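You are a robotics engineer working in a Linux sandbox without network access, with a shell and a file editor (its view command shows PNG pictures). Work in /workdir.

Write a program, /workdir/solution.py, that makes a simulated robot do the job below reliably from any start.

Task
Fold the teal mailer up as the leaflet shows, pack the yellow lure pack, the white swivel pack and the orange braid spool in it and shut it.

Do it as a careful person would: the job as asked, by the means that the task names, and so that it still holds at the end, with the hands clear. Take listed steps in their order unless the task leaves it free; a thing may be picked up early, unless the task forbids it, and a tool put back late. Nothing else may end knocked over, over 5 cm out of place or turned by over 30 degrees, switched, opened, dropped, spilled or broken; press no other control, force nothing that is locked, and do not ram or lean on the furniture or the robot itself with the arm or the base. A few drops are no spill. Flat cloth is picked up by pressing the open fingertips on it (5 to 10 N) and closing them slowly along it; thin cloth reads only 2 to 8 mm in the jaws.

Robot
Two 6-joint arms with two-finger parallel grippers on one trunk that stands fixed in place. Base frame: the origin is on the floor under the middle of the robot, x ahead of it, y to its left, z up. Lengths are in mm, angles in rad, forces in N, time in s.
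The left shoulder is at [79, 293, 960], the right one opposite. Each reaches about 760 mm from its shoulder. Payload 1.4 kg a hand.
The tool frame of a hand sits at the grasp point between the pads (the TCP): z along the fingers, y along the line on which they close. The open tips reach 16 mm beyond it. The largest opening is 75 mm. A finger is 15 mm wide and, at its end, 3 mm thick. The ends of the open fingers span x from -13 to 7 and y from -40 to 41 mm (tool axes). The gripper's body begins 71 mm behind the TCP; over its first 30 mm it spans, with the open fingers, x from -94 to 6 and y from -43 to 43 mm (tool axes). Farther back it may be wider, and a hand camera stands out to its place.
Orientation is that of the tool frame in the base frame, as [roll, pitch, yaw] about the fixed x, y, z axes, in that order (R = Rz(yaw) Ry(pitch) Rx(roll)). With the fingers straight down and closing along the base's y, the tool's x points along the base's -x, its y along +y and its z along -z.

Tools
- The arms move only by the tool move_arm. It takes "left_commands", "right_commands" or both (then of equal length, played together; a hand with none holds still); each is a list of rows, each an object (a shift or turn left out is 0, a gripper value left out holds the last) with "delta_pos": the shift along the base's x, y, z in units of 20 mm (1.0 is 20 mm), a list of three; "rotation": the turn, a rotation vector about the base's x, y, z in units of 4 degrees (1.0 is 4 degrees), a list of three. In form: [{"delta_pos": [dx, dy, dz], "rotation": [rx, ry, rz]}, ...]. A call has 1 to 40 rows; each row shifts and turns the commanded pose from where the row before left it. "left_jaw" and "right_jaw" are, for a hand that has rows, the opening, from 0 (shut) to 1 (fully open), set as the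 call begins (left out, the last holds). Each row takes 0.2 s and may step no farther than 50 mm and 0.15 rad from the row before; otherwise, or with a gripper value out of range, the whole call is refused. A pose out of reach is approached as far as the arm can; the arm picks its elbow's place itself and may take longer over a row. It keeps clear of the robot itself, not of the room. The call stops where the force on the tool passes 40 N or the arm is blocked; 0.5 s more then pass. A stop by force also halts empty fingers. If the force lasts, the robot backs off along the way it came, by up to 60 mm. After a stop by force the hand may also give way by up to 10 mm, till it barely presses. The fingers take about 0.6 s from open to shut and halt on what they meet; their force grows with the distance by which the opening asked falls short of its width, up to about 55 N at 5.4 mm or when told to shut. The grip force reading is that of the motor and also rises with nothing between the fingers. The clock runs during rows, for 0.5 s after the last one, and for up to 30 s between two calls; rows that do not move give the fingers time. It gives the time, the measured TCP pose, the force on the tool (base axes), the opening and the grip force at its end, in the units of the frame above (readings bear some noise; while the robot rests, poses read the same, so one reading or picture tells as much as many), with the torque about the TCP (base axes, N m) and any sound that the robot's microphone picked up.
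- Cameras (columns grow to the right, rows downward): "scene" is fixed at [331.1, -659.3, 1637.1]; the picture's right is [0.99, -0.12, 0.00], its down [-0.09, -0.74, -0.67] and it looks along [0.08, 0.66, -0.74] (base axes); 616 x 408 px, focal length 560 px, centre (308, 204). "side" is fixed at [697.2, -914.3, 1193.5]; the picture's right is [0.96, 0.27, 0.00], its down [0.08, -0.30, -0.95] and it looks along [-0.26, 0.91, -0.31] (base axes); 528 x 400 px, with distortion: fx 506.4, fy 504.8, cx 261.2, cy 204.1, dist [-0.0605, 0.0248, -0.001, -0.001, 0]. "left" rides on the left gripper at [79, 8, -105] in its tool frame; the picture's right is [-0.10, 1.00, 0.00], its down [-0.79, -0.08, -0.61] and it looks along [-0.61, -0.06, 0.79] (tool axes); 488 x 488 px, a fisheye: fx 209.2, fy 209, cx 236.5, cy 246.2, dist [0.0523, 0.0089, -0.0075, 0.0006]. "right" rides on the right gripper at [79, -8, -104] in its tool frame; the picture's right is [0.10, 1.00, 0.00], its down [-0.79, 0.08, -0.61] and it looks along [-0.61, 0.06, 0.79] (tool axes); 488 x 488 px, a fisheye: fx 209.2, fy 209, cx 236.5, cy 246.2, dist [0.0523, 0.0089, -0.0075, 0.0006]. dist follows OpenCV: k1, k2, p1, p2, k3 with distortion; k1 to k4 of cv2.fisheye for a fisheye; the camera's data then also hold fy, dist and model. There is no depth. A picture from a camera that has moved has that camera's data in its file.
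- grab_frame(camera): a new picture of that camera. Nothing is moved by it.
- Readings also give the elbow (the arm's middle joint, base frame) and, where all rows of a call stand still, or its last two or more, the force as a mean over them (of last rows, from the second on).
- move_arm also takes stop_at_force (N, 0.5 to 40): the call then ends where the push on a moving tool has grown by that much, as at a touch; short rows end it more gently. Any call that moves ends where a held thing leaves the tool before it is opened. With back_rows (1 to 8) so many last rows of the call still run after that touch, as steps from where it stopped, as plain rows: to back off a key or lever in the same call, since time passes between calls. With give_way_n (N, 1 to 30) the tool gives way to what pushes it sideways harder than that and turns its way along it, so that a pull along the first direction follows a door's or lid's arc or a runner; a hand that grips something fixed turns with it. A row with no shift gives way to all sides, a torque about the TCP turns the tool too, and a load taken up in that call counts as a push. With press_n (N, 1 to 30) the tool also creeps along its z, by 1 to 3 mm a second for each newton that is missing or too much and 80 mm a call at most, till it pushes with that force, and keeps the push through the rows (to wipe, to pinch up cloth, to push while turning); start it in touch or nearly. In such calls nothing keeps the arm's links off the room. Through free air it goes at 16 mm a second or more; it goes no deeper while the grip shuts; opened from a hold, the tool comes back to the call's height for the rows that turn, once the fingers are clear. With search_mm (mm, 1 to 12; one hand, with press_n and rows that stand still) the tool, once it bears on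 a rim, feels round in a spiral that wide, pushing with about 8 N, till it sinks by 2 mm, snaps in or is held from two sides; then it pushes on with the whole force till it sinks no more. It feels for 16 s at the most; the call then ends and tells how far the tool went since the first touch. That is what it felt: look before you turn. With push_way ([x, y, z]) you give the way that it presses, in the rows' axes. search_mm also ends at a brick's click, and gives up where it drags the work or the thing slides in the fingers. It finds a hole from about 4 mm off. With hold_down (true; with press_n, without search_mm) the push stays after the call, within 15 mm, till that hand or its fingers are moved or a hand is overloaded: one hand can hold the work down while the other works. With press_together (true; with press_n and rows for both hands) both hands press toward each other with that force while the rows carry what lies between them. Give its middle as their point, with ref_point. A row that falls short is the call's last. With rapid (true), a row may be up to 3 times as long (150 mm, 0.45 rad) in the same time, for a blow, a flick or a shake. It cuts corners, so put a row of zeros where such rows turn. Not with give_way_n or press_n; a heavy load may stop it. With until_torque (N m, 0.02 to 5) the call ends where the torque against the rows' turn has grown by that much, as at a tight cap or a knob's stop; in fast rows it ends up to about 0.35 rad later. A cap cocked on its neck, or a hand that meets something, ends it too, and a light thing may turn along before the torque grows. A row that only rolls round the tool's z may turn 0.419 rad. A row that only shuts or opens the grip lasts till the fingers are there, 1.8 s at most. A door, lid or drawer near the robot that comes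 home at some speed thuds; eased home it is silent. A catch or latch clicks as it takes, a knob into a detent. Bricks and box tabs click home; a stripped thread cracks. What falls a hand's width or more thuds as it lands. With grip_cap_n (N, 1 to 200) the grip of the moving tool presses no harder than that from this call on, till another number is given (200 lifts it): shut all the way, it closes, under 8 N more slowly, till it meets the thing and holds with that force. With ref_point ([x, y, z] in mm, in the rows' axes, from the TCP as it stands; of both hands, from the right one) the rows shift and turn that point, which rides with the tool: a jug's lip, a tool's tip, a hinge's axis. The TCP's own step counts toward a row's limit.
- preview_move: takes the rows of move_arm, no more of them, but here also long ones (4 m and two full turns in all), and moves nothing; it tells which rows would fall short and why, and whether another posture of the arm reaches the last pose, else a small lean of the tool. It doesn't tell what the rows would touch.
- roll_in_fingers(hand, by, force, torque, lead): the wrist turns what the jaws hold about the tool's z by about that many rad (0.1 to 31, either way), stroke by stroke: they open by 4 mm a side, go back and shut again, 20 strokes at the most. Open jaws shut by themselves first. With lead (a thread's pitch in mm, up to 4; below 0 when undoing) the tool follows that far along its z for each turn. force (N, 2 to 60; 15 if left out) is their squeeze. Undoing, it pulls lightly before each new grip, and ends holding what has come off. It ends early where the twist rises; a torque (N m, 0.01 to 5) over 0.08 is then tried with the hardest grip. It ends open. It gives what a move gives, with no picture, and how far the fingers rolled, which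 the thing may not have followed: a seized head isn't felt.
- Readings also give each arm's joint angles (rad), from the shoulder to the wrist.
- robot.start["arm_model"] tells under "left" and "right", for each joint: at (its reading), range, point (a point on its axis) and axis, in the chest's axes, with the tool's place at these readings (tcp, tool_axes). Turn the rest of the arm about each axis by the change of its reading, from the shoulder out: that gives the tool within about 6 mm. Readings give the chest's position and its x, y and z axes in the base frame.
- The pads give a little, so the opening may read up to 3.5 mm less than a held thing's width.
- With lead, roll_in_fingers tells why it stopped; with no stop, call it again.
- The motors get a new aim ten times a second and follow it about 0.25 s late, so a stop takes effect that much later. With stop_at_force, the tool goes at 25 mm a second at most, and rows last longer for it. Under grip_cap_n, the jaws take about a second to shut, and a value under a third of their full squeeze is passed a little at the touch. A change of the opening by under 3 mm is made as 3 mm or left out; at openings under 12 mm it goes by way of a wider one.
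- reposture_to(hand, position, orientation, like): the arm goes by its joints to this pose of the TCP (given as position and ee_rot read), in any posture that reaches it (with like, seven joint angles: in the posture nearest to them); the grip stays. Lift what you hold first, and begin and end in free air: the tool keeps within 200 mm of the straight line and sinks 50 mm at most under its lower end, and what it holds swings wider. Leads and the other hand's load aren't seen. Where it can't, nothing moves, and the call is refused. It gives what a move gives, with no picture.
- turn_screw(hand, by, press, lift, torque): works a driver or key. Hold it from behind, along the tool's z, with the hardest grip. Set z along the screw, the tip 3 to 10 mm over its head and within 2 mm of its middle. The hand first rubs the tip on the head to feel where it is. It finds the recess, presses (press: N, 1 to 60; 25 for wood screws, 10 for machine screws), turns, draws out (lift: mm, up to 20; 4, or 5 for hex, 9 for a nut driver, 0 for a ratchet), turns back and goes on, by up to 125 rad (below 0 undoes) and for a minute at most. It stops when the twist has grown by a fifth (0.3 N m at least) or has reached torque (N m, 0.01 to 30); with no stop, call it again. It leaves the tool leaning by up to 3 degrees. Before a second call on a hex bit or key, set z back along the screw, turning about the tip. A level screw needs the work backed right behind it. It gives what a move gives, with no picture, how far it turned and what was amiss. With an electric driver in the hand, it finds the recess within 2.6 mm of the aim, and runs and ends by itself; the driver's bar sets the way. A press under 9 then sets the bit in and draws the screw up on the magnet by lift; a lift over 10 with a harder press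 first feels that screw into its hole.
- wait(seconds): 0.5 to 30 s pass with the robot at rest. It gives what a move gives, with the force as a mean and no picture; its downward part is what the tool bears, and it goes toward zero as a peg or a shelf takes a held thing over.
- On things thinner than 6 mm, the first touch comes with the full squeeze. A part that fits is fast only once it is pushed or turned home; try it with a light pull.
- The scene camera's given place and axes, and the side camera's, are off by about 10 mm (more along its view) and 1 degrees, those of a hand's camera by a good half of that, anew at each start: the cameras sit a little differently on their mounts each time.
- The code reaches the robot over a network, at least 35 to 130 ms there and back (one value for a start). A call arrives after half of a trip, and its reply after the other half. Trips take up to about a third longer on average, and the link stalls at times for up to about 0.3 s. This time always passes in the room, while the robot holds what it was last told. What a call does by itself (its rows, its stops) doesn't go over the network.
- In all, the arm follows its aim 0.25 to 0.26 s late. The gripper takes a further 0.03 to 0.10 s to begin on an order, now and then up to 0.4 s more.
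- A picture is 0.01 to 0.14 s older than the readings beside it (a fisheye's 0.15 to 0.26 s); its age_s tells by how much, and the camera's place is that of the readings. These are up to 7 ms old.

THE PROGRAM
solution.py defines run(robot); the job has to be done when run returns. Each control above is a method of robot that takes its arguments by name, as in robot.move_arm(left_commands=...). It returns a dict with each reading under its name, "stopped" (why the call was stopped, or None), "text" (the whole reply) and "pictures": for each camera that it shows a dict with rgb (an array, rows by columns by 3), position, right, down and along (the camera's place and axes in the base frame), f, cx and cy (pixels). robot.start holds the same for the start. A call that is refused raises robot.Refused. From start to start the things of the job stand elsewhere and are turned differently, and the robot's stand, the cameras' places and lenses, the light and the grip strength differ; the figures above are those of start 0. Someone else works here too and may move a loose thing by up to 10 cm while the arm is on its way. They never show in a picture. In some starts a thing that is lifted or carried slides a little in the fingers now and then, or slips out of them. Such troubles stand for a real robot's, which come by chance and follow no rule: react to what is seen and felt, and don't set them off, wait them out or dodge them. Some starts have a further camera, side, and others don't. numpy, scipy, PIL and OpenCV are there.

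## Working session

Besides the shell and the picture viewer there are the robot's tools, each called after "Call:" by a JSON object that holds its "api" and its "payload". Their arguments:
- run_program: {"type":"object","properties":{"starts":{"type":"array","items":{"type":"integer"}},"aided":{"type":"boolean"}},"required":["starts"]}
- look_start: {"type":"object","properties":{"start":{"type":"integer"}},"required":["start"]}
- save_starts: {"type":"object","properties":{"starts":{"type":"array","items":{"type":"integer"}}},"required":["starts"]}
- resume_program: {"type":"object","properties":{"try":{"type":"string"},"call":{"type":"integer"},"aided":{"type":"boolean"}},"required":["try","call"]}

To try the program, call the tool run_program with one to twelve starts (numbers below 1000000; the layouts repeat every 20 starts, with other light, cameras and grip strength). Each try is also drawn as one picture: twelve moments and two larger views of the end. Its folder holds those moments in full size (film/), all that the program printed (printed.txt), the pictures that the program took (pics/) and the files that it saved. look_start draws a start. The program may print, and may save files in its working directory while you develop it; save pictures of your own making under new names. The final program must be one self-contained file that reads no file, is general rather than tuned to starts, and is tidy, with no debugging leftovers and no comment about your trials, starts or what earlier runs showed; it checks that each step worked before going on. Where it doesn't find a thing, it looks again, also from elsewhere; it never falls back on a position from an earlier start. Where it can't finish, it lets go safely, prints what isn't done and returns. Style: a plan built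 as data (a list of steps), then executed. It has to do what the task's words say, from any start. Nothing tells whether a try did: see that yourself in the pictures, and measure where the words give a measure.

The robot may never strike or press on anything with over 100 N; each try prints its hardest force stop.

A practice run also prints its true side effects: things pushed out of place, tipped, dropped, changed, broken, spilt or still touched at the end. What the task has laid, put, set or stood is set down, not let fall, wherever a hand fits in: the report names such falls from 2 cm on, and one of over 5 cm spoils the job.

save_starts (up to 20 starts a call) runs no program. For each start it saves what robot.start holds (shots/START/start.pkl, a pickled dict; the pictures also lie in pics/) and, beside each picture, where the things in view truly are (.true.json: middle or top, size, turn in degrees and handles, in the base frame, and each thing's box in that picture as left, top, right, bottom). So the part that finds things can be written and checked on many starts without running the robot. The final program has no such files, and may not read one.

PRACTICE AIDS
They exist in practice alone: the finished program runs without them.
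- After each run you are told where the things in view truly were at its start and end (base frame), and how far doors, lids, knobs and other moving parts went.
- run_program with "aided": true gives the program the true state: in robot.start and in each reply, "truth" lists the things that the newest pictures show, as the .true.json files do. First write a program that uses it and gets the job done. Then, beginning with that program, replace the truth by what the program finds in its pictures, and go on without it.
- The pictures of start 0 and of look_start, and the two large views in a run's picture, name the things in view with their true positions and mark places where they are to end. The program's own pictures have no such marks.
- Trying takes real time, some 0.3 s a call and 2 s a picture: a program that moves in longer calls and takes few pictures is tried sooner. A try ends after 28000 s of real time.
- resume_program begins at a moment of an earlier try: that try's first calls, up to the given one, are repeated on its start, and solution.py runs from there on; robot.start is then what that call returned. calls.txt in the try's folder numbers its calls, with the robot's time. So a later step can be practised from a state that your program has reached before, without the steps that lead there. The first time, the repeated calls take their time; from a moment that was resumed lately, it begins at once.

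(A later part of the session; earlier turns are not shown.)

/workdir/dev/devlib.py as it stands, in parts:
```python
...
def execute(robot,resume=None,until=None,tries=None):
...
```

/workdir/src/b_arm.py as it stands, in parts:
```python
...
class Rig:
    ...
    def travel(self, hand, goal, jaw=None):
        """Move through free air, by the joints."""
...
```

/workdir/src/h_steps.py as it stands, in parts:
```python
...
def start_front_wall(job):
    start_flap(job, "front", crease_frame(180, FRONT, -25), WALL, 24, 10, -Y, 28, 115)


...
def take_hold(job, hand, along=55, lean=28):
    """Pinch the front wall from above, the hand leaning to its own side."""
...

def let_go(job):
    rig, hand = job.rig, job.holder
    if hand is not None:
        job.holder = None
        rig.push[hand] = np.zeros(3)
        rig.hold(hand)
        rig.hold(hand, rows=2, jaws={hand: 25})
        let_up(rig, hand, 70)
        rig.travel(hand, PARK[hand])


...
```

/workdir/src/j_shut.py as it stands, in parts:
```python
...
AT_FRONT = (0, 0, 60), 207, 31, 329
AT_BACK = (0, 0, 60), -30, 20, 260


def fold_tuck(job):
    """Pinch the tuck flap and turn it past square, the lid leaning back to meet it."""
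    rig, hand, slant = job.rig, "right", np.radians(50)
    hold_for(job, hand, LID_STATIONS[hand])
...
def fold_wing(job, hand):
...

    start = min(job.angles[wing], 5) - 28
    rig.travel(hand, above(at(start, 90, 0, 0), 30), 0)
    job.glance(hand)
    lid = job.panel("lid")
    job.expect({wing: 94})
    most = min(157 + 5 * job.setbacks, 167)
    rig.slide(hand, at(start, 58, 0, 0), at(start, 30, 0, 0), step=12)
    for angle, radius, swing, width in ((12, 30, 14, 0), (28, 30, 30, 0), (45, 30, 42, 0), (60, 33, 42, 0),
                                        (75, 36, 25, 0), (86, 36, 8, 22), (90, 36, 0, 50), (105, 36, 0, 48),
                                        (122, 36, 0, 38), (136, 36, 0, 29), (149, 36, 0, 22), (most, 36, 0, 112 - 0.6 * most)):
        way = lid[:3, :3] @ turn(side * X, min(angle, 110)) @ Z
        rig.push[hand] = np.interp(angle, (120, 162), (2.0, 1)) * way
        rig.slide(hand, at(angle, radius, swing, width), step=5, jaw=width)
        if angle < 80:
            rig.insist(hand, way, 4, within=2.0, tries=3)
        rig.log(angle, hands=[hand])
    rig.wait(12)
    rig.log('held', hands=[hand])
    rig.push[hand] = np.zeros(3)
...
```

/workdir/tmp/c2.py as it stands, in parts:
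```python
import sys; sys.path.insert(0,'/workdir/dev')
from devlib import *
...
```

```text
truly, at the end (base frame, mm): teal mailer middle [417.0, 85.0, 741.0], turned -178.0 degrees; yellow lure pack middle [411.0, 51.0, 753.0], turned -178.0 degrees; teal mailer inside top [417.0, 81.0, 743.0], turned -178.0 degrees; white swivel pack middle [382.0, 98.0, 752.0], turned -179.0 degrees; orange braid spool middle [449.0, 97.0, 752.0], turned 179.0 degrees; order board middle [435.0, -182.0, 746.0], turned -91.0 degrees; teal mailer front wall middle [415.0, 140.0, 770.0], turned to 89.1 degrees (shut 90.0, open 0.0); teal mailer tuck flap middle [415.0, 137.0, 769.0], turned to 88.3 degrees (shut 90.0, open 0.0); teal mailer right front ear middle [326.0, 112.0, 769.0], turned to 89.5 degrees (shut 90.0, open 0.0); teal mailer right wall top middle [327.0, 82.0, 799.0], turned to 91.6 degrees (shut 90.0, open 0.0); teal mailer right lid wing middle [338.0, 81.0, 776.0], turned to 99.2 degrees (shut 90.0, open 0.0); teal mailer right outer wall middle [323.0, 81.0, 771.0], turned to 89.5 degrees (shut 90.0, open 0.0); teal mailer right inner wall middle [331.0, 82.0, 771.0], turned to 87.7 degrees (shut 90.0, open 0.0); teal mailer lid middle [417.0, 85.0, 797.0], turned to 91.2 degrees (shut 90.0, open 0.0); teal mailer left front ear middle [506.0, 119.0, 769.0], turned to 89.5 degrees (shut 90.0, open 0.0); teal mailer right back ear middle [328.0, 52.0, 769.0], turned to 89.5 degrees (shut 90.0, open 0.0)
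truly, parts that move: teal mailer right front ear turns from 90 (shut) to 0 (open) degrees: -0 at the start, -18.1 to 139.8 on the way, 89.5 at the end; teal mailer right outer wall turns from 90 (shut) to 0 (open) degrees: -0 at the start, -0 to 90.4 on the way, 89.5 at the end; teal mailer right wall top turns from 90 (shut) to 0 (open) degrees: 0 at the start, -0.1 to 97.9 on the way, 91.6 at the end; teal mailer front wall turns from 90 (shut) to 0 (open) degrees: 0 at the start, 0 to 142.8 on the way, 89.1 at the end; teal mailer right inner wall turns from 90 (shut) to 0 (open) degrees: 0 at the start, 0 to 105.7 on the way, 87.7 at the end; teal mailer right lid wing turns from 90 (shut) to 0 (open) degrees: 0 at the start, 0 to 165.4 on the way, 99.2 at the end; teal mailer right back ear turns from 90 (shut) to 0 (open) degrees: 0 at the start, -70.8 to 133.3 on the way, 89.5 at the end; teal mailer back wall turns from 90 (shut) to 0 (open) degrees: -0 at the start, -0 to 158.6 on the way, 91.3 at the end
[358.6 146.5 741.4] -36.43 {'left': (16, 0.79, 1.21), 'right': (16, 0.87, 2.16)}
0:111   | 1:212   | Not yet done: bend the front wall's edge up.
2:261  f16 | 3:287  t12 | 4:358  b95 l-10 lbe-40 rbe-40 | 5:411  f85 b89 lfe-6 rfe-6 | 6:451  b85 lfe85 | 7:468  lbe76 | 8:499  rfe83 | 9:516  rbe79 | 10:584  rfe90 rbe90 ro90 rr93 ri86 | 11:670  f90 b89 lfe90 lbe90 lo90 lr90 li89 | 12:737   | 13:783   | 14:830   | 15:830   | 16:863  t60 | Not yet done: fold the right wing in.
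17:920  rw100 | 18:967  l-2 lw96 | 19:1000  l38 | 20:1058  l91 t88 | 1064 s

start 177: the program ran to its end; ended at 1805 s after 1131 calls; force stops 0; side effects: none; picture: runs/086_start177/film.png
truly, at the start (base frame, mm): teal mailer middle [400.0, 106.0, 741.0], turned -128.0 degrees; yellow lure pack middle [480.0, -193.0, 762.0], turned -88.0 degrees; teal mailer inside top [403.0, 103.0, 743.0], turned -128.0 degrees; white swivel pack middle [341.0, -207.0, 761.0], turned -88.0 degrees; orange braid spool middle [412.0, -175.0, 761.0], turned -88.0 degrees; teal mailer right front ear middle [265.0, 67.0, 741.0], turned to -0.0 degrees (shut 90.0, open 0.0); teal mailer right outer wall middle [324.0, 10.0, 741.0], turned to -0.0 degrees (shut 90.0, open 0.0); teal mailer front wall middle [335.0, 157.0, 741.0], turned to 0.0 degrees (shut 90.0, open 0.0); teal mailer right wall top middle [304.0, -16.0, 741.0], turned to 0.0 degrees (shut 90.0, open 0.0); teal mailer right inner wall middle [284.0, -40.0, 741.0], turned to 0.0 degrees (shut 90.0, open 0.0); teal mailer right back ear middle [393.0, -34.0, 741.0], turned to 0.0 degrees (shut 90.0, open 0.0); teal mailer back wall middle [465.0, 54.0, 741.0], turned to -0.0 degrees (shut 90.0, open 0.0); teal mailer left front ear middle [407.0, 245.0, 741.0], turned to -0.0 degrees (shut 90.0, open 0.0); teal mailer left outer wall middle [476.0, 202.0, 741.0], turned to -0.0 degrees (shut 90.0, open 0.0); teal mailer right lid wing middle [465.0, -78.0, 741.0], turned to 0.0 degrees (shut 90.0, open 0.0); teal mailer left wall top middle [496.0, 227.0, 741.0], turned to 0.0 degrees (shut 90.0, open 0.0)
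truly, at the end (base frame, mm): teal mailer middle [428.0, 73.0, 741.0], turned 180.0 degrees; yellow lure pack middle [412.0, 42.0, 753.0], turned 178.0 degrees; teal mailer inside top [428.0, 69.0, 743.0], turned 180.0 degrees; white swivel pack middle [393.0, 83.0, 752.0], turned -179.0 degrees; orange braid spool middle [460.0, 86.0, 752.0], turned 160.0 degrees; order board middle [412.0, -195.0, 746.0], turned -88.0 degrees; teal mailer right front ear middle [338.0, 104.0, 770.0], turned to 89.5 degrees (shut 90.0, open 0.0); teal mailer front wall middle [429.0, 128.0, 770.0], turned to 89.1 degrees (shut 90.0, open 0.0); teal mailer tuck flap middle [428.0, 125.0, 774.0], turned to 90.9 degrees (shut 90.0, open 0.0); teal mailer right wall top middle [338.0, 74.0, 800.0], turned to 86.2 degrees (shut 90.0, open 0.0); teal mailer right lid wing middle [348.0, 74.0, 778.0], turned to 93.3 degrees (shut 90.0, open 0.0); teal mailer right outer wall middle [335.0, 74.0, 771.0], turned to 89.5 degrees (shut 90.0, open 0.0); teal mailer right inner wall middle [342.0, 74.0, 771.0], turned to 93.1 degrees (shut 90.0, open 0.0); teal mailer lid middle [428.0, 73.0, 799.0], turned to 88.7 degrees (shut 90.0, open 0.0); teal mailer back wall middle [428.0, 20.0, 771.0], turned to 91.3 degrees (shut 90.0, open 0.0); teal mailer right back ear middle [338.0, 44.0, 769.0], turned to 89.5 degrees (shut 90.0, open 0.0)
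truly, parts that move: teal mailer right front ear turns from 90 (shut) to 0 (open) degrees: -0 at the start, -8.1 to 138.4 on the way, 89.5 at the end; teal mailer right outer wall turns from 90 (shut) to 0 (open) degrees: -0 at the start, -0.4 to 90.4 on the way, 89.5 at the end; teal mailer front wall turns from 90 (shut) to 0 (open) degrees: 0 at the start, 0 to 138.7 on the way, 89.1 at the end; teal mailer right wall top turns from 90 (shut) to 0 (open) degrees: 0 at the start, 0 to 95.6 on the way, 86.2 at the end; teal mailer right inner wall turns from 90 (shut) to 0 (open) degrees: 0 at the start, 0 to 101.2 on the way, 93.1 at the end; teal mailer right back ear turns from 90 (shut) to 0 (open) degrees: 0 at the start, -68.9 to 131.6 on the way, 89.5 at the end; teal mailer back wall turns from 90 (shut) to 0 (open) degrees: -0 at the start, -0.1 to 158 on the way, 91.3 at the end; teal mailer left front ear turns from 90 (shut) to 0 (open) degrees: -0 at the start, -8.1 to 141.8 on the way, 89.5 at the end
[393.  108.1 741.4] -38.42 {'left': (16, 1.0, 3.04), 'right': (16, 1.19, 3.55)}
0:111   | 1:222   | 2:248  f15 | Not yet done: bend the tuck's edge up.
3:296  t17 | 4:365  b94 l-10 lbe-39 rbe-39 | 5:417  f82 b90 | 6:460  f88 lfe84 | 7:477  b85 lbe75 | 8:513  rfe82 | 9:530  b80 rbe78 | 10:596  b88 rfe90 rbe89 ro90 rr86 ri93 | 11:687  lfe90 lbe90 lo90 lr85 li94 | 12:753   | 13:793   | Trouble trying to pack the orange braid spool: the arm was stopped: stopped in row 5 (right hand): the held thing left the tool; the commanded pose is now the measured one.
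14:871   | 15:871   | 16:902  t62 | 17:926  l-4 rw94 | 974 see l fold_wing:73 LOST UNSURE e 10,13,-1 1,0,-1 l~-2/11 lw~94/29
977 see l fold_wing:73 LOST UNSURE e 10,13,-1 1,0,-1 l~-2/11 lw~94/29
980 see l fold_wing:73 LOST UNSURE e 10,13,-1 1,0,-1 l~-2/11 lw~94/29
Not yet done: fold the left wing in.
Trouble trying to fold the left wing in: the arm was stopped: the arm would meet the other arm.
18:1036  lw100 | 19:1068  l31 | 20:1125  l89 t91 | 1116 s

start 178: the program ran to its end; ended at 1588 s after 999 calls; force stops 0; side effects: none; picture: runs/086_start178/film.png
truly, at the start (base frame, mm): teal mailer middle [381.0, 178.0, 741.0], turned -97.0 degrees; yellow lure pack middle [469.0, -173.0, 762.0], turned -81.0 degrees; teal mailer inside top [385.0, 177.0, 743.0], turned -97.0 degrees; white swivel pack middle [332.0, -205.0, 761.0], turned -81.0 degrees; orange braid spool middle [398.0, -164.0, 761.0], turned -81.0 degrees; teal mailer front wall middle [298.0, 187.0, 741.0], turned to 0.0 degrees (shut 90.0, open 0.0); order board middle [401.0, -184.0, 746.0], turned -81.0 degrees; teal mailer back wall middle [463.0, 168.0, 741.0], turned to -0.0 degrees (shut 90.0, open 0.0); teal mailer right outer wall middle [366.0, 56.0, 741.0], turned to -0.0 degrees (shut 90.0, open 0.0); teal mailer right front ear middle [286.0, 75.0, 741.0], turned to -0.0 degrees (shut 90.0, open 0.0); teal mailer left outer wall middle [395.0, 299.0, 741.0], turned to -0.0 degrees (shut 90.0, open 0.0); teal mailer left front ear middle [313.0, 300.0, 741.0], turned to -0.0 degrees (shut 90.0, open 0.0); teal mailer right inner wall middle [358.0, -8.0, 741.0], turned to 0.0 degrees (shut 90.0, open 0.0); teal mailer right wall top middle [362.0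, 24.0, 741.0], turned to 0.0 degrees (shut 90.0, open 0.0); teal mailer right back ear middle [448.0, 55.0, 741.0], turned to 0.0 degrees (shut 90.0, open 0.0); teal mailer left back ear middle [475.0, 281.0, 741.0], turned to 0.0 degrees (shut 90.0, open 0.0)
truly, at the end (base frame, mm): teal mailer middle [420.0, 76.0, 741.0], turned -178.0 degrees; yellow lure pack middle [412.0, 42.0, 753.0], turned -178.0 degrees; teal mailer inside top [420.0, 72.0, 743.0], turned -178.0 degrees; white swivel pack middle [383.0, 91.0, 752.0], turned -178.0 degrees; orange braid spool middle [450.0, 89.0, 752.0], turned -171.0 degrees; order board middle [401.0, -184.0, 746.0], turned -81.0 degrees; teal mailer front wall middle [418.0, 131.0, 770.0], turned to 89.1 degrees (shut 90.0, open 0.0); teal mailer right front ear middle [329.0, 104.0, 769.0], turned to 89.5 degrees (shut 90.0, open 0.0); teal mailer tuck flap middle [418.0, 128.0, 769.0], turned to 88.4 degrees (shut 90.0, open 0.0); teal mailer right wall top middle [329.0, 74.0, 799.0], turned to 91.6 degrees (shut 90.0, open 0.0); teal mailer right lid wing middle [339.0, 73.0, 776.0], turned to 94.0 degrees (shut 90.0, open 0.0); teal mailer right outer wall middle [326.0, 74.0, 771.0], turned to 89.5 degrees (shut 90.0, open 0.0); teal mailer right inner wall middle [333.0, 74.0, 771.0], turned to 87.7 degrees (shut 90.0, open 0.0); teal mailer lid middle [420.0, 76.0, 797.0], turned to 91.2 degrees (shut 90.0, open 0.0); teal mailer right back ear middle [330.0, 44.0, 769.0], turned to 89.5 degrees (shut 90.0, open 0.0); teal mailer left front ear middle [509.0, 109.0, 769.0], turned to 89.5 degrees (shut 90.0, open 0.0)
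truly, parts that move: teal mailer front wall turns from 90 (shut) to 0 (open) degrees: 0 at the start, 0 to 141.9 on the way, 89.1 at the end; teal mailer back wall turns from 90 (shut) to 0 (open) degrees: -0 at the start, -0 to 158.6 on the way, 91.3 at the end; teal mailer right outer wall turns from 90 (shut) to 0 (open) degrees: -0 at the start, -0.5 to 90.4 on the way, 89.5 at the end; teal mailer right front ear turns from 90 (shut) to 0 (open) degrees: -0 at the start, -14.8 to 139.6 on the way, 89.5 at the end; teal mailer left outer wall turns from 90 (shut) to 0 (open) degrees: -0 at the start, -0.1 to 90.4 on the way, 89.6 at the end; teal mailer left front ear turns from 90 (shut) to 0 (open) degrees: -0 at the start, -14.8 to 144.8 on the way, 89.5 at the end; teal mailer right inner wall turns from 90 (shut) to 0 (open) degrees: 0 at the start, 0 to 109.4 on the way, 87.7 at the end; teal mailer right wall top turns from 90 (shut) to 0 (open) degrees: 0 at the start, 0 to 99 on the way, 91.6 at the end
[384.6 184.7 741.4] -5.93 {'left': (16, 0.95, 2.33), 'right': (16, 0.86, 2.39)}
0:111   | 1:200   | 2:226  f10 | 3:252  t14 | 4:319  b95 l-10 lbe-40 rbe-40 | 5:368  f84 b88 | 6:410  f89 b84 lfe86 | 7:428  lbe74 | 8:462  rfe83 | 9:479  b78 rbe80 | 10:572  b88 rfe90 rbe89 ro90 rr92 ri87 | 11:656  lbe90 lo90 lr80 li99 | 12:720   | 13:767   | 14:814   | 15:814   | 16:844  t62 | 17:870  rw95 | 18:914  l-2 lw94 | 19:947  l38 | 20:993  l91 t88 | 986 s
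```

```bash
cd /workdir; for s in 160 161 166 178 175; do echo "--- $s"; awk '/== bend the front/,/== bend the tuck/' runs/086_start$s/log.txt | grep "^\. " | cut -c1-110 | tail -n +6; done; echo; awk '/== fold the left wing/,/== lower/' runs/086_start177/log.txt | grep "^\. \|TEXT\|out of reach\|would meet" | cut -c1-260
```

```text
--- 160
. 197 16.0 l -69,38,6 m -1,1,-3 w67 f -7,-2,20 box 388,156 101 f=20
. 198 22.0 l -67,38,10 m -1,1,-2 w66 f -6,-2,21 box 388,156 101 f=28
. 199 28.0 l -65,37,9 m 3,1,-6 w50 f -6,-1,18 box 387,159 101 f=11
. 205 see l start_flap:103   e 4,10,-1 0,0,1 f~11/11 box 386,158 101 
--- 161
. 194 16.0 l -79,25,11 m -2,-4,2 w65 f -5,2,23 box 365,163 104 f=21
. 195 22.0 l -76,26,13 m -2,-2,1 w65 f -4,2,24 box 365,163 104 f=27
. 196 28.0 l -73,24,13 m 1,-5,-1 w50 f 0,0,22 box 365,165 104 f=11
. 202 see l start_flap:103   e -3,0,-1 0,0,-2 f~10/11 box 365,163 104 
--- 166
. 208 16.0 l -74,22,9 m 1,2,0 w68 f -5,1,22 box 370,160 103 f=21
. 209 22.0 l -73,22,12 m 1,2,0 w67 f -5,0,23 box 370,160 103 f=28
. 210 28.0 l -63,22,9 m 11,1,-6 w38 f -1,0,22 box 370,162 103 f=8
. 215 see l start_flap:103   e -2,-7,-1 0,0,0 f~8/8 box 369,163 103 
--- 178
. 218 16.0 l -67,18,8 m 3,0,-1 w69 f -6,1,23 box 372,151 105 f=20
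. 219 22.0 l -65,19,11 m 3,1,-1 w68 f -6,2,23 box 372,151 105 f=28
. 220 28.0 l -59,18,11 m 8,0,-5 w50 f -4,-1,23 box 372,152 105 f=10
. 226 see l start_flap:103   e 6,-8,-1 0,0,1 f~10/10 box 372,150 105 
--- 175
. 230 16.0 l -75,24,9 m 2,1,-1 w68 f -5,0,22 box 372,160 103 f=19
. 231 22.0 l -65,25,8 m 9,2,-4 w48 f -2,-1,22 box 372,160 103 f=4
. 236 see l start_flap:103   e -1,-2,-1 0,0,1 f~3/4 box 372,160 103 
. 239 see l start_flap:87   e -2,-3,-1 0,0,1  box 372,160 103 
. 249 0 l -77,22,1 m -1,-1,0 w70 f -5,0,22 box 373,158 103 f=7
. 250 3 l -76,22,1 m 0,-1,-1 w69 f -4,-1,22 box 373,158 103 f=10
. 251 6 l -75,23,3 m 1,0,-1 w69 f -5,-1,22 box 373,158 103 f=14
. 252 10.0 l -75,22,6 m 1,0,-1 w69 f -5,-1,22 box 373,158 103 f=18
. 253 16.0 l -74,22,9 m 1,-1,-1 w68 f -6,-1,22 box 373,158 103 f=25
. 254 22.0 l -73,22,12 m 0,0,-1 w66 f -5,0,22 box 373,158 103 f=33
. 255 28.0 l -71,23,15 m 0,0,-1 w64 f -5,0,21 box 373,158 103 f=40
. 261 see l start_flap:103   e 0,-3,-1 0,0,0 f~17/16 box 369,168 103 f=16

. 935 see r take_hold:192   e -5,4,-1 -1,0,0  box 412,79 13 
. 943 holds -53 -54 35 2.6 box 414,79 12 
. 947 see l hold_for:257   e -5,2,0 0,-1,1  box 414,79 12 
. 947 holds -56 -51 35 2.6 box 414,79 12 
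. 950 see l fold_wing:53   e -9,0,-1 1,0,0  box 414,79 12 
. 952 12 l 36,109,104 m -8,-2,-4 w0 f 3,0,-2 box 413,79 13 z3 t3 lw=16
. 953 28 l 30,107,102 m -7,-1,-6 w0 f 3,2,-2 box 412,79 13 z3 t3 lw=34
. 954 45 l 26,103,102 m -5,0,-6 w0 f 2,1,-2 box 412,79 13 z3 t3 lw=48
. 958 60 l 23,101,105 m -1,2,-3 w0 f 2,3,-2 box 412,79 13 z3 t3 lw=56
. 960 75 l 26,95,110 m 9,5,1 w0 f 2,3,1 box 412,79 13 z3 t3 lw=52
. 961 86 l 52,94,114 m 7,-3,5 w22 f 0,0,2 box 398,62 13 l=6 lw=29
. 962 90 l 64,91,110 m 5,-3,2 w50 f -2,-1,2 box 398,62 13 l=11
. 963 105 l 62,85,110 m 3,-2,3 w47 f 3,1,0 box 398,62 13 
. 964 122 l 60,75,109 m 2,-2,2 w38 f 3,0,0 box 398,62 13 
. 965 136 l 59,68,109 m 0,-1,1 w29 f 1,2,1 box 398,62 13 
. 966 149 l 64,62,109 m 2,-2,1 w22 f -1,0,0 box 398,62 13 
. 967 157 l 65,60,109 m 1,-2,1 w18 f -2,1,1 box 398,62 13 t=66
. 968 held l 66,59,109 m 2,-3,1 w18 f -2,1,1 box 398,62 13 
. 974 see l fold_wing:73 LOST UNSURE e 10,13,-1 1,0,-1 l~-2/11 lw~94/29 box 398,62 13 b=91
. 977 see l fold_wing:73 LOST UNSURE e 10,13,-1 1,0,-1 l~-2/11 lw~94/29 box 398,62 13 
. 980 see l fold_wing:73 LOST UNSURE e 10,13,-1 1,0,-1 l~-2/11 lw~94/29 box 398,62 13 
. 983 see l fold_wing:73   e -6,4,0 0,0,0 l~-2/11 lw~69/29 box 398,62 13 
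. 983 holds -54 -54 4 2.1 box 398,62 13 
TEXT 986 hold_for:250 let_go:226 let_up:47 t: 1567.4
right hand out of reach, approached as far as the arm can: row 3 (row 3: the arm would meet the other arm; short by 9.0 mm and 0.0 rad)
. 995 see l    e -4,2,-4 0,0,0 lw~33/29 box 406,67 13 l=1 t=62
. 999 see r take_hold:192   e -3,6,-2 -1,-2,-2  box 406,67 13 
. 1007 holds -57 -55 32 2.3 box 406,65 11 z2 t2 
. 1012 see l hold_for:257   e -4,3,-2 0,-1,0  box 411,75 15 
. 1012 holds -55 -48 32 2.3 box 411,75 15 
. 1015 see l fold_wing:53   e -8,2,-1 1,-1,-1  box 411,75 15 
. 1017 12 l 25,112,98 m -14,-1,-8 w0 f 2,1,-2 box 411,75 15 z1 t1 lw=43
. 1018 28 l 22,109,100 m -10,-1,-7 w0 f 0,3,2 box 411,75 15 z1 t1 lw=49
. 1019 45 l 18,105,100 m -6,0,-5 w0 f 1,2,-2 box 411,75 15 z2 t1 lw=57
. 1020 60 l 16,104,101 m -1,2,-4 w0 f 2,1,-1 box 411,75 15 z2 t2 lw=60
. 1022 75 l 16,96,106 m 5,3,0 w0 f 2,2,0 box 411,75 15 z2 t2 lw=70
. 1023 86 l 27,86,107 m 6,0,2 w22 f 1,1,0 box 411,75 15 lw=98
. 1024 90 l 38,80,110 m 2,-3,4 w50 f -1,1,2 box 411,75 15 l=-1 lw=104
. 1025 105 l 35,74,109 m -1,-1,2 w47 f 0,2,2 box 411,75 15 lw=112
. 1026 122 l 35,65,107 m 0,0,0 w38 f 1,3,0 box 411,75 15 lw=126
. 1027 136 l 36,59,107 m 1,1,0 w29 f 0,2,2 box 411,75 15 lw=139
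. 1028 149 l 39,53,107 m 1,0,0 w22 f -2,2,1 box 411,75 15 lw=151
. 1029 167 l 43,50,106 m 0,2,0 w9 f -1,2,1 box 411,75 15 l=1 lw=171
. 1030 held l 45,48,106 m 2,-1,-1 w12 f -1,1,0 box 411,75 15 l=-0 lw=168
. 1036 see l fold_wing:73   e -5,3,-2 1,0,1 lw~96/100 box 411,75 15 lw=100
```

```bash
cd /workdir; for s in 160; do echo "--- $s"; awk '/== fold the left wing/,/== lower/' runs/086_start$s/log.txt | grep "^\. " | cut -c1-110 | head -24; done; for s in 161 175; do echo "--- $s"; awk '/== fold the right wing/,/== fold the left/' runs/086_start$s/log.txt | grep "^\. " | cut -c1-110 | head -18; done; for s in 166 177; do echo "--- $s"; awk '/== pack the orange/,/== clear/' runs/086_start$s/log.txt | grep "^\. \|TEXT" | cut -c1-150; done
```

```text
--- 160
. 859 see r take_hold:192   e -8,6,-1 -1,0,0 lr~91/81 li~88/99 box 414,79 14 
. 867 holds -57 -55 31 2.3 box 412,78 13 
. 871 see l hold_for:257   e -9,3,-1 0,-1,1 lr~91/81 li~88/99 box 412,78 13 z1 t1 
. 871 holds -55 -50 31 2.3 box 412,78 13 z1 t1 
. 874 see l fold_wing:53   e -13,0,-1 0,0,1 lr~91/81 li~88/99 box 412,78 13 
. 876 12 l 32,109,102 m -8,-1,-5 w0 f 3,1,-3 box 411,79 14 z3 t2 f=91 lw=19
. 877 28 l 26,107,100 m -7,0,-7 w0 f 3,0,-2 box 410,79 14 z3 t2 lw=35
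. 878 45 l 20,104,100 m -6,1,-7 w0 f 3,1,-2 box 410,79 14 z3 t2 lw=48
. 881 60 l 17,101,104 m -2,3,-5 w0 f 3,2,-3 box 410,79 14 z3 t2 lw=56
. 883 75 l 21,97,109 m 8,6,0 w0 f 1,4,1 box 410,78 14 z3 t2 lw=54
. 884 86 l 27,92,107 m 10,5,-1 w22 f 0,2,0 box 414,77 12 z2 t2 lw=83
. 885 90 l 38,87,107 m 6,2,-1 w50 f 0,2,2 box 414,77 12 z1 t1 lw=96
. 886 105 l 35,78,106 m 3,1,-2 w50 f 0,4,1 box 414,77 12 z1 t1 l=3 lw=114
. 887 122 l 32,70,105 m 0,3,-3 w38 f 0,3,0 box 414,76 12 f=89 l=0 lw=126
. 888 136 l 32,63,105 m -1,2,-3 w29 f 0,2,1 box 414,76 12 l=-1 lw=136
. 889 149 l 36,57,105 m 1,2,-2 w22 f -2,3,1 box 414,76 12 lw=150
. 890 157 l 38,56,105 m 0,3,-2 w15 f -2,3,1 box 414,76 12 lw=161
. 891 held l 38,53,104 m 1,0,-3 w18 f -2,2,1 box 414,76 12 lw=158
. 897 see l fold_wing:73   e -19,11,3 1,0,4 lr~91/81 li~88/98 lw~84/93 box 414,77 12 lw=93
. 897 holds -50 -54 28 2.3 box 414,77 12 
. 903 see l hold_for:257   e -8,3,-3 1,-1,1 lr~91/81 li~88/98 box 418,79 12 f=91
. 903 holds -54 -51 33 2.3 box 418,79 12 
. 906 see l fold_wing:53   e -12,0,-2 0,0,0 lr~91/81 li~88/98 box 418,79 12 
. 908 12 l 16,108,99 m -20,-4,-8 w0 f 1,1,-1 box 418,79 12 
--- 161
. 802 holds -56 51 32 2.5 box 406,118 5 
. 805 see r fold_wing:53   e -4,0,-2 -1,0,-1 rr~91/83 ri~88/96 box 406,118 5 
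. 807 12 r 44,-110,100 m -8,2,-7 w0 f 4,0,-1 box 405,117 4 z2 t2 rw=19
. 808 28 r 37,-107,101 m -7,2,-7 w0 f 4,-1,-2 box 405,117 4 z3 t2 rw=36
. 809 45 r 32,-104,101 m -5,0,-8 w0 f 3,0,-1 box 405,117 4 z3 t2 rw=50
. 812 60 r 28,-101,101 m -2,-2,-9 w0 f 4,-2,-1 box 405,117 4 z3 t2 rw=57
. 814 75 r 29,-97,105 m 5,-7,-7 w0 f 1,-4,0 box 405,117 4 z3 t2 rw=61
. 815 86 r 31,-86,105 m 0,-1,-5 w22 f -2,-3,1 box 407,118 5 rw=99
. 816 90 r 38,-87,104 m -1,-1,-4 w50 f -3,-4,1 box 409,120 7 rw=51
. 817 105 r 39,-87,104 m 1,-7,-4 w47 f -4,-5,3 box 411,121 8 
. 818 122 r 41,-85,103 m 6,-13,-5 w38 f -3,-6,2 box 412,123 9 
. 819 136 r 44,-85,103 m 11,-17,-5 w29 f -3,-8,3 box 413,125 10 rw=43
. 820 149 r 48,-84,102 m 12,-20,-5 w22 f -3,-9,2 box 414,126 10 rw=36
. 821 157 r 50,-85,102 m 14,-22,-5 w16 f -3,-9,2 box 415,127 11 rw=29
. 822 held r 50,-85,102 m 14,-20,-5 w16 f -1,-8,2 box 415,128 11 
. 828 see r fold_wing:73   e 1,-2,1 0,-1,-2 rr~91/83 ri~88/96 rw~39/39 box 409,123 7 lr=90 rw=39
. 828 holds -56 49 33 2.5 box 409,123 7 
. 834 see r hold_for:257   e 0,-3,1 0,-1,-2 rr~91/83 ri~88/96 box 404,102 0 z1 t1 
--- 175
. 863 holds -55 50 35 2.5 box 401,99 3 
. 866 see r fold_wing:53   e -1,5,-1 -1,0,1  box 401,99 3 
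. 868 12 r 50,-104,101 m -8,-1,-7 w0 f 4,1,-1 box 400,98 2 z2 t2 rw=19
. 869 28 r 44,-102,101 m -7,-1,-8 w0 f 3,-1,-2 box 399,98 2 z2 t2 rw=36
. 870 45 r 38,-98,100 m -7,-2,-9 w0 f 3,-1,-2 box 399,98 2 z2 t2 rw=52
. 874 60 r 35,-95,103 m -3,-3,-7 w0 f 4,-3,-2 box 399,98 2 z3 t2 rw=62
. 876 75 r 32,-92,105 m 4,-8,-7 w0 f 0,-3,1 box 400,98 3 z3 t2 rw=64
. 877 86 r 37,-81,106 m 0,-2,-4 w22 f -2,-3,0 box 401,99 4 rw=99
. 878 90 r 49,-74,108 m 0,3,0 w50 f -2,0,1 box 402,100 4 l=-11 rw=50
. 879 105 r 47,-68,106 m -3,2,-3 w47 f -2,-2,0 box 402,100 4 
. 880 122 r 47,-58,105 m -2,1,-4 w38 f -3,-2,1 box 402,100 4 l=-10 rw=48
. 881 136 r 49,-52,106 m 0,1,-3 w29 f -2,-1,2 box 402,100 4 l=-7 rw=38
. 882 149 r 54,-51,106 m 1,-3,-1 w22 f -2,-4,2 box 402,100 4 rw=31
. 883 157 r 54,-53,106 m 2,-5,-2 w18 f -3,-4,2 box 404,102 5 rw=27
. 884 held r 54,-53,106 m 3,-5,-2 w18 f -3,-3,2 box 404,102 6 
. 890 see r fold_wing:73   e 5,2,-2 0,-1,0 rw~37/38 box 403,102 5 l=-10 rw=38
. 890 holds -56 50 35 2.5 box 403,102 5 
. 896 see r hold_for:257   e 5,1,-2 0,-1,0  box 398,97 -2 
--- 166
. 747 look_for ora pick_up:36 e 7,-1,0 17 inbox 8,-276,21 true 11,-274,20 tilt 0 (54, 54, 18) box 400,109 1 
. 750 look_for ora pick_up:44 e 7,0,-1 -10 inbox 8,-275,20 true 11,-274,20 tilt 0 (54, 54, 18) box 400,109 1 
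. 761 orange braid spool 0.1 r 15,-276,13 m -3,-1,-2 w0 f 1,0,0 box 400,109 1 
. 771 see l    e 8,-2,-2 0,-1,1  box 400,109 1 
. 775 look_for ora pack:175 e 7,-1,-1 -16 inbox -37,-300,21 true -33,-301,20 tilt 0 (54, 54, 18) box 400,109 1 
. 778 look_for ora pick_up:36 e 6,-1,1 -16 inbox -38,-300,23 true -33,-301,20 tilt 0 (54, 54, 18) box 400,109 1 
. 781 look_for ora pick_up:44 e 6,0,-1 -16 inbox -37,-299,22 true -33,-301,20 tilt 0 (54, 54, 18) box 400,109 1 
. 790 orange braid spool 21.9 r -25,-301,16 m 2,1,1 w53 f 2,0,0 box 400,109 1 
. 794 see r set_in:106   e 6,1,0 0,0,0  box 400,109 1 
. 794 slid 1,0,-1,0,0,0 box 400,109 1 
. 803 slid 0,0,0,0,0,0 box 400,109 1 
. 812 set r -5,33,6 m 1,-1,-2 w53 f 0,1,6 box 400,109 1 
. 819 see l pack:179   e 9,1,-2 0,0,1  box 400,109 1 
. 819 look_for ora pack:179 e 7,1,-2 74 inbox -13,33,10 true -11,33,10 tilt 0 (54, 54, 18) box 400,109 1 
. 819 look_for yel pack:179 e 7,1,-2 0 inbox 33,-7,11 true 35,-7,12 tilt 0 (105, 36, 20) box 400,109 1 
. 819 look_for whi pack:179 e 7,1,-2 1 inbox -15,-35,10 true -13,-35,10 tilt 0 (56, 40, 18) box 400,109 1 
. 819 extent orange braid spool -40,6,1 14,60,19 box 400,109 1 
. 819 extent orange braid spool -40,6,1 14,60,19 box 400,109 1 
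. 819 extent orange braid spool -40,6,1 14,60,19 box 400,109 1 
--- 177
. 797 look_for ora pick_up:36 e -7,1,0 -47 inbox -11,-275,19 true -8,-272,20 tilt 0 (54, 54, 18) box 406,97 3 
. 800 look_for ora pick_up:44 e -6,2,-1 88 inbox -10,-274,19 true -8,-272,20 tilt 0 (54, 54, 18) box 406,97 3 
. 811 orange braid spool 26.9 r -18,-269,14 m -3,0,-2 w53 f 1,1,1 box 406,97 3 
. 826 see l    e -5,3,-1 0,0,0  box 406,97 3 
. 830 look_for ora pack:175 e -7,2,1 15 inbox -2,-268,22 true -1,-267,20 tilt 0 (54, 54, 18) box 406,97 3 
. 833 look_for ora pick_up:36 e -7,2,0 -48 inbox -2,-267,22 true -1,-267,20 tilt 0 (54, 54, 18) box 406,97 3 
. 836 look_for ora pick_up:44 e -7,2,-1 60 inbox -2,-267,20 true -1,-267,20 tilt 0 (54, 54, 18) box 406,97 3 
. 847 orange braid spool 20.6 r -9,-264,14 m -2,2,-1 w53 f 1,0,-1 box 406,97 3 
. 851 see r set_in:106   e -6,2,-1 0,0,-1  box 406,97 3 
. 851 slid 0,0,0,0,1,0 box 406,97 3 
. 860 slid 0,0,0,0,0,0 box 406,97 3 
. 864 set r -24,34,5 m -2,0,-1 w53 f -1,-2,7 box 406,97 3 
. 871 see l pack:179   e -5,4,-1 0,0,0  box 406,97 3 
. 871 look_for whi pack:179 e -7,4,0 0 inbox -16,-35,11 true -14,-34,10 tilt 0 (56, 40, 18) box 406,97 3 
. 871 look_for ora pack:179 e -6,4,-4 -57 inbox -14,31,7 true -13,31,10 tilt 0 (54, 54, 18) box 406,97 3 
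. 871 look_for yel pack:179 e -6,3,-3 -0 inbox 34,-11,8 true 34,-11,12 tilt 0 (105, 36, 20) box 406,97 3 
. 871 extent orange braid spool -41,4,-2 13,58,16 box 406,97 3 
. 871 extent orange braid spool -41,4,-2 13,58,16 box 406,97 3 
. 871 extent orange braid spool -41,4,-2 13,58,16 box 406,97 3 
```

```bash
cd /workdir; sed -n 1,45p src/c_shape.py; for d in runs/085_* runs/086_*; do for w in right left; do echo -n "${d:14} ${w:0:1}: "; awk "/== fold the $w wing/{f=1;next} /^==/{f=0} f" $d/log.txt | grep -E "^\. [0-9]+ (60|75|86|90|105|122) " | head -6 | sed -E 's/^\. [0-9]+ ([0-9]+) [lr] ([-0-9,]+) m ([-0-9,]+) .*box [0-9,]+ -?[0-9]+ *(z[0-9]+ t[0-9]+)?(.*)/\1[\3]\5/' | tr '\n' ' '; echo; done; done
```

```text
from b_arm import *
# ---------------------------------------------------------------- fitting shapes to pictures

Slab = namedtuple("Slab", "outline parent hinge axis heights", defaults=(None, None, None, (-1.45, 1.45)))
Fit = namedtuple("Fit", "pose angles share count")


class Shape:
    """Convex slabs of one colour, hinged to each other; cut sides may be of another colour."""

    def __init__(self, slabs, cut_sides, spacing, bleed):
        self.slabs, self.names = slabs, list(slabs)
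        self.bleed = bleed          # pixels by which the coloured area looks too small
        most = max(len(s.outline) for s in slabs.values()) + 2
        self.planes = np.tile([0, 0, 1, 1e5], (len(slabs), most, 1))
        self.coloured = np.ones((len(slabs), most), bool)
        self.moves = np.eye(len(slabs), dtype=bool)        # [slab, hinge]: the hinge moves the slab
        points, ways, owners = [], [], []
        for k, slab in enumerate(slabs.values()):
            if slab.parent:
                self.moves[k] |= self.moves[self.names.index(slab.parent)]
            corners = np.array(slab.outline, float)
            self.planes[k, :2] = (0, 0, -1, -slab.heights[0]), (0, 0, 1, slab.heights[1])
            for i, (a, b) in enumerate(zip(corners, np.roll(corners, -1, 0)), 2):
                along = unit(b - a)
                out = along[::-1] * [1, -1]
                out *= np.sign(out @ (a - corners.mean(0)))
                self.planes[k, i] = *out, 0, out @ a
                self.coloured[k, i] = not cut_sides or any(
                    cv2.pointPolygonTest(np.float32(s.outline), tuple((a + b + out) / 2), False) > 0
                    for s in slabs.values())
                count = max(round(np.linalg.norm(b - a) / spacing), 1)
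                for p in a + (b - a) * (np.arange(count)[:, None] + 0.5) / count:
                    points += [(*p, z) for z in slab.heights]
                    ways += [(*along, 0)] * 2
                    owners += [k] * 2
        self.points, self.ways, self.owners = np.array(points), np.array(ways), np.array(owners)

    def frames(self, angles):
        """Where each slab lies in the shape's frame, given the hinges' angles in degrees."""
        frames = {}
        for name, slab in self.slabs.items():
            frames[name] = np.eye(4) if slab.parent is None else frames[slab.parent] @ about(
                (*slab.hinge, 0), turn(slab.axis, angles.get(name, 0.0)))
        return frames
142 r: 60[-4,-3,-11] rw=55 75[4,-8,-6] rw=53 86[7,-8,-7] rw=78 90[3,-3,-4] rw=94 105[4,-8,-5] l=-5 rw=106 122[3,-6,-6] rw=129 
142 l: 60[-4,3,-6] lw=54 75[8,5,0] lw=52 86[13,6,0] lw=68 90[11,4,-1] lw=82 105[8,9,-3] lw=101 122[4,5,-3]l=2 lw=129 
144 r: 60[-1,-1,-7] rw=57 75[4,-4,-7] rw=67 86[1,0,-4] f=90 rw=100 90[-3,6,-1]l=-14 rw=107 105[-3,1,-1] 122[4,-6,-2]l=-12 rw=115 
144 l: 60[-2,2,-5] lw=57 75[9,6,0] lw=55 86[11,5,-1] lw=83 90[9,2,1] lw=94 105[4,4,0] l=1 lw=111 122[2,3,-1]f=89 l=-3 lw=127 
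147 r: 60[-3,-1,-10] rw=61 75[3,-6,-10] rw=69 86[4,-4,-8] rw=99 90[0,1,-6] rw=108 105[0,-2,-6]rw=115 122[0,-2,-6]l=-10 rw=129 
147 l: 60[-1,2,-5] lw=57 75[8,5,-1] lw=60 86[8,4,-1] lw=90 90[7,0,1] l=-2 lw=101 105[5,3,1] l=-0 lw=115 122[1,0,2]l=-3 lw=130 
151 r: 60[-1,-2,-9] rw=55 75[7,-8,-6] rw=52 86[10,-7,-7] rw=82 90[8,-4,-7] rw=94 105[7,-8,-7] rw=109 122[1,0,-5]l=-6 rw=130 
151 l: 60[-2,3,-6] lw=52 75[9,4,2] lw=48 86[16,7,1] lw=57 90[15,7,1] lw=61 105[11,11,0] lw=83 122[14,14,-1]lw=104 
153 r: 60[-3,-2,-9] rw=57 75[6,-6,-6]  86[6,-4,-6] rw=95 90[2,0,-4] rw=104 105[2,-2,-4] l=-2 rw=118 122[-1,-3,-5]rw=130 
153 l: 60[-1,2,-4] lw=60 75[7,6,-1]  86[9,4,0] lw=98 90[3,1,0] l=2 lw=105 105[2,1,2]lw=119 122[1,1,2]l=-0 lw=131 
159 r: 60[-3,-1,-9] rw=60 75[6,-7,-6]  86[6,-4,-6] rw=98 90[2,0,-5] l=-4 rw=105 105[2,-3,-5] f=90 rw=118 122[-1,-1,-5]rw=133 
159 l: 60[-4,4,-7] lw=55 75[8,7,-1] lw=53 86[15,10,-1] lw=60 90[13,8,-2] lw=71 105[9,11,-2] lw=96 122[6,9,-4] l=4 lw=124 
160 r: 60[-4,-4,-8] rw=53 75[2,-8,-5]  86[4,-5,-3] rw=88 90[0,-3,-3]f=90 rw=95 105[0,-5,-3]l=-3 rw=106 122[-1,-5,-4]rw=125 
160 l: 60[-2,3,-5] lw=56 75[8,6,0] lw=54 86[10,5,-1] lw=83 90[6,2,-1] lw=96 105[3,1,-2] l=3 lw=114 122[0,3,-3]f=89 l=0 lw=126 
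161 r: 60[-2,-2,-9] rw=57 75[5,-7,-7] rw=61 86[0,-1,-5]rw=99 90[-1,-1,-4]rw=51 105[1,-7,-4] 122[6,-13,-5] 
161 l: 60[-3,1,-7] lw=60 75[7,5,-2] lw=58 86[13,6,-3] lw=67 90[11,4,-3] lw=81 105[9,8,-3] lw=99 122[4,3,-5]l=0 lw=129 
166 r: 60[-1,-2,-6] rw=55 75[4,-7,-5] rw=60 86[6,-2,-2] rw=97 90[1,1,0] rw=103 105[1,-2,0] rw=114 122[0,-1,-2]f=89 rw=128 
166 l: 60[-2,3,-5] lw=58 75[10,6,0] lw=52 86[16,9,-1] lw=59 90[15,9,-2] lw=63 105[13,11,-2] lw=97 122[10,8,-2] f=90 l=2 lw=131 
169 r: 60[-1,-3,-7] rw=60 75[5,-9,-7]  86[6,-5,-6] rw=99 90[3,-1,-4] l=-5 rw=108 105[-1,-1,-5] rw=120 122[-2,-1,-6]f=89 rw=132 
169 l: 60[-1,2,-4] lw=56 75[11,6,0] lw=50 86[18,8,-1] lw=60 90[14,5,-2] lw=79 105[14,9,-1] lw=99 122[9,6,-2] l=2 lw=126 
170 r: 60[-5,-3,-6] rw=55 75[1,-7,-5] rw=59 86[2,-3,-3] rw=90 90[1,-2,-1] f=90 rw=94 105[-1,-5,-2] rw=105 122[-1,-5,-3]rw=121 
170 l: 60[-2,3,-5] lw=53 75[7,4,-2] lw=58 86[10,2,-1] lw=90 90[6,0,0] l=-3 lw=98 105[6,3,-1] lw=113 122[2,0,0]f=90 l=-6 lw=130 
172 r: 60[-3,-4,-8] rw=53 75[4,-7,-7] rw=58 86[4,-3,-5] rw=96 90[1,-1,-4] rw=101 105[1,-4,-5] rw=113 122[-1,-4,-6]rw=128 
172 l: 60[-2,3,-5] lw=52 75[9,7,1] lw=50 86[12,7,0] lw=68 90[11,5,1] lw=82 105[8,7,0] lw=103 122[5,5,0] l=1 lw=129 
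174 r: 60[-4,-4,-10] rw=51 75[4,-6,-4] rw=54 86[5,-4,-3] rw=86 90[1,-1,-2]rw=94 105[0,-4,-3]rw=104 122[-1,-5,-4]rw=120 
174 l: 60[-1,2,-5] lw=51 75[9,4,2] lw=48 86[15,7,1] lw=59 90[13,5,0] lw=68 105[9,7,-1] lw=97 122[4,3,-2]l=1 lw=126 
175 r: 60[-3,-3,-7] rw=62 75[4,-8,-7] rw=64 86[0,-2,-4]rw=99 90[0,3,0]l=-11 rw=50 105[-3,2,-3] 122[-2,1,-4]l=-10 rw=48 
175 l: 60[-3,2,-6] lw=54 75[8,4,-2] lw=51 86[12,7,-4] lw=67 90[7,4,-3] lw=82 105[6,8,-5] lw=101 122[1,3,-6]l=0 lw=128 
177 r: 60[-1,-1,-7] rw=53 75[8,-5,-1] rw=50 86[14,-9,-2] rw=60 90[11,-6,-2] rw=79 105[10,-9,-3] rw=100 122[8,-7,-3] l=-2 rw=128 
177 l: 60[-1,2,-3] lw=56 75[9,5,1] lw=52 86[7,-3,5]l=6 lw=29 90[5,-3,2]l=11 105[3,-2,3] 122[2,-2,2] 
178 r: 60[-3,-3,-8] rw=59 75[6,-10,-5] rw=57 86[4,-5,-3] rw=99 90[1,-1,0] f=89 rr=92 rw=106 105[1,-3,-2]rw=116 122[0,-2,-1]rw=130 
178 l: 60[-2,2,-5] lw=57 75[9,6,0] lw=52 86[16,9,-1] lw=62 90[14,7,-2] lw=79 105[11,11,-1] lw=100 122[8,7,-2] f=90 l=2 lw=132 
```

```bash
cd /workdir; sed -n 1,60p src/c_blank.py; ls runs/086_start161/film; grep -E "^8(0[5-9]|1[0-9]) " runs/086_start161/calls.txt | tr '\n' ';'
```

```text
from c_shape import *
# ---------------------------------------------------------------- the mailer
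# Mailer frame: origin in the middle of the floor panel, at the card's mid-plane;
# u toward the lid, v to the left, z up. Outlines are those of the flat blank.

CARD = 2.9
FRONT, SIDE, WALL = 54.0, 93.2, 58.0
EAR, WING = 89.8, 82.0
LID_START, LID_END = 112.0, 216.0


def mirrored(half):
    return half + [(u, -v) for u, v in half[::-1]]


def make_panels():
    panels = {
        "floor": Slab(mirrored([(-FRONT, SIDE), (FRONT, SIDE)])),
        "front": Slab(mirrored([(-LID_START, EAR), (-FRONT, EAR)]), "floor", (-FRONT, 0), Y),
        "back": Slab(mirrored([(FRONT, EAR), (LID_START, EAR)]), "floor", (FRONT, 0), -Y),
        "lid": Slab(mirrored([(LID_START, WING), (LID_END, WING)]), "back", (LID_START, 0), -Y),
        "tuck": Slab(mirrored([(LID_END, 77), (252, 77), (263, 72), (267.5, 61)]), "lid", (LID_END, 0), -Y),
    }
    ear = [(57, EAR), (57.5, 137), (60, 140), (94.5, 140), (108, 116), (109.5, EAR)]
    sides = {
        "front ear": ("front", EAR, [(-u, v) for u, v in ear]),
        "back ear": ("back", EAR, ear),
        "outer": ("floor", SIDE, [(-55.3, SIDE), (-55.3, 151.3), (55.3, 151.3), (55.3, SIDE)]),
        "rim": ("outer", 151.3, [(-51, 151.3), (-50.8, 158), (50.8, 158), (51, 151.3)]),
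        "inner": ("rim", 158, [(-50.8, 158), (-48.7, 214.5), (48.7, 214.5), (50.8, 158)]),
        "wing": ("lid", WING, [(114, WING), (115, 90), (119, 99), (126, 108), (134, 116),
                               (145, 123.7), (158, 130.7), (192, 130.7), (208.7, WING)]),
    }
    for side, sign in SIGN.items():
        for name, (parent, v, outline) in sides.items():
            parent = f"{side} {parent}" if parent in sides else parent
            panels[f"{side} {name}"] = Slab([(a, sign * b) for a, b in outline], parent, (0, sign * v), sign * X)
    return panels


PANELS = make_panels()
MAILER = Shape(PANELS, cut_sides=True, spacing=5.0, bleed=0.35)


def station(x, y, yaw=0.0):
    return pose(turn(Z, yaw), (x, y, TABLE + CARD / 2))


def blank_mask(cell, size, yaw=0.0):
    """The flat blank as a square image about its origin."""
    mask = np.zeros((size, size), np.uint8)
    for outline, *_ in PANELS.values():
        corners = np.array(outline) @ turn(Z, yaw)[:2, :2].T / cell + size // 2
        cv2.fillPoly(mask, [np.round(corners * 16).astype(np.int32)], 1, shift=4)
    return mask


def blank_edges():
    """Points along the flat blank's outline and their outward normals."""
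    mask = blank_mask(0.5, 1200)
00_0s.png
01_52s.png
02_90s.png
03_154s.png
04_247s.png
05_351s.png
06_546s.png
07_714s.png
08_887s.png
09_1093s.png
10_1290s.png
11_1581s.png
805 1257.6 s grab_frame;806 1259.9 s move_arm;807 1261.5 s move_arm;808 1263.1 s move_arm;809 1264.5 s move_arm;810 1265.5 s move_arm;811 1266.3 s move_arm;812 1267.0 s move_arm;813 1268.7 s move_arm;814 1269.5 s move_arm;815 1271.1 s move_arm;816 1272.3 s move_arm;817 1273.3 s move_arm;818 1274.5 s move_arm;819 1275.5 s move_arm;
```

```bash
cd /workdir; python - <<'E'
import sys,re; sys.path.insert(0,'/workdir/dev'); from sub import sub
sub('j_shut.py','''    for angle, radius, swing, width in ((12, 30, 14, 0), (28, 30, 30, 0), (45, 30, 42, 0), (60, 33, 42, 0),
                                        (75, 36, 25, 0), (86, 36, 8, 22), (90, 36, 0, 50), (105, 36, 0, 48),
                                        (122, 36, 0, 38), (136, 36, 0, 29), (149, 36, 0, 22), (most, 36, 0, 112 - 0.6 * most)):
''','''    for angle, radius, swing, width in (*WING_PATH, (most, 36, 0, 112 - 0.6 * most)):
''')
sub('j_shut.py','''AT_BACK = (0, 0, 60), -30, 20, 260
''','''AT_BACK = (0, 0, 60), -30, 20, 260
# A wing's angle, how far from its crease the finger pushes, the hand's swing and the opening.
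WING_PATH = ((12, 30, 14, 0), (28, 30, 30, 0), (45, 30, 42, 0), (60, 33, 42, 0), (75, 36, 25, 0),
             (86, 35, 9, 16), (88, 34, 4, 33), (90, 35, 0, 49), (105, 36, 0, 48), (122, 36, 0, 38),
             (136, 36, 0, 29), (149, 36, 0, 22))
''')
sub('h_steps.py','WALL, 24, 10, -Y, 28, 115)','WALL, 24, 10, -Y, 25, 115)')
sub('h_steps.py','''        let_go(job)
        rig.travel(hand, PARK[hand])
        take_hold(job, holder)''','''        if job.holder == hand:
            let_go(job)
        rig.travel(hand, PARK[hand])
        let_go(job)
        take_hold(job, holder)''')
E
ls runs/086_*/ck_802.pkl runs/086_*/ck_863.pkl
cat > solution.py <<'E'
import sys; sys.path.insert(0,'/workdir/dev')
from devlib import *
def run(robot): execute(robot,resume=(86,802),tries=3,until='left wing')
E
```

```text
runs/086_start161/ck_802.pkl
runs/086_start175/ck_863.pkl
```

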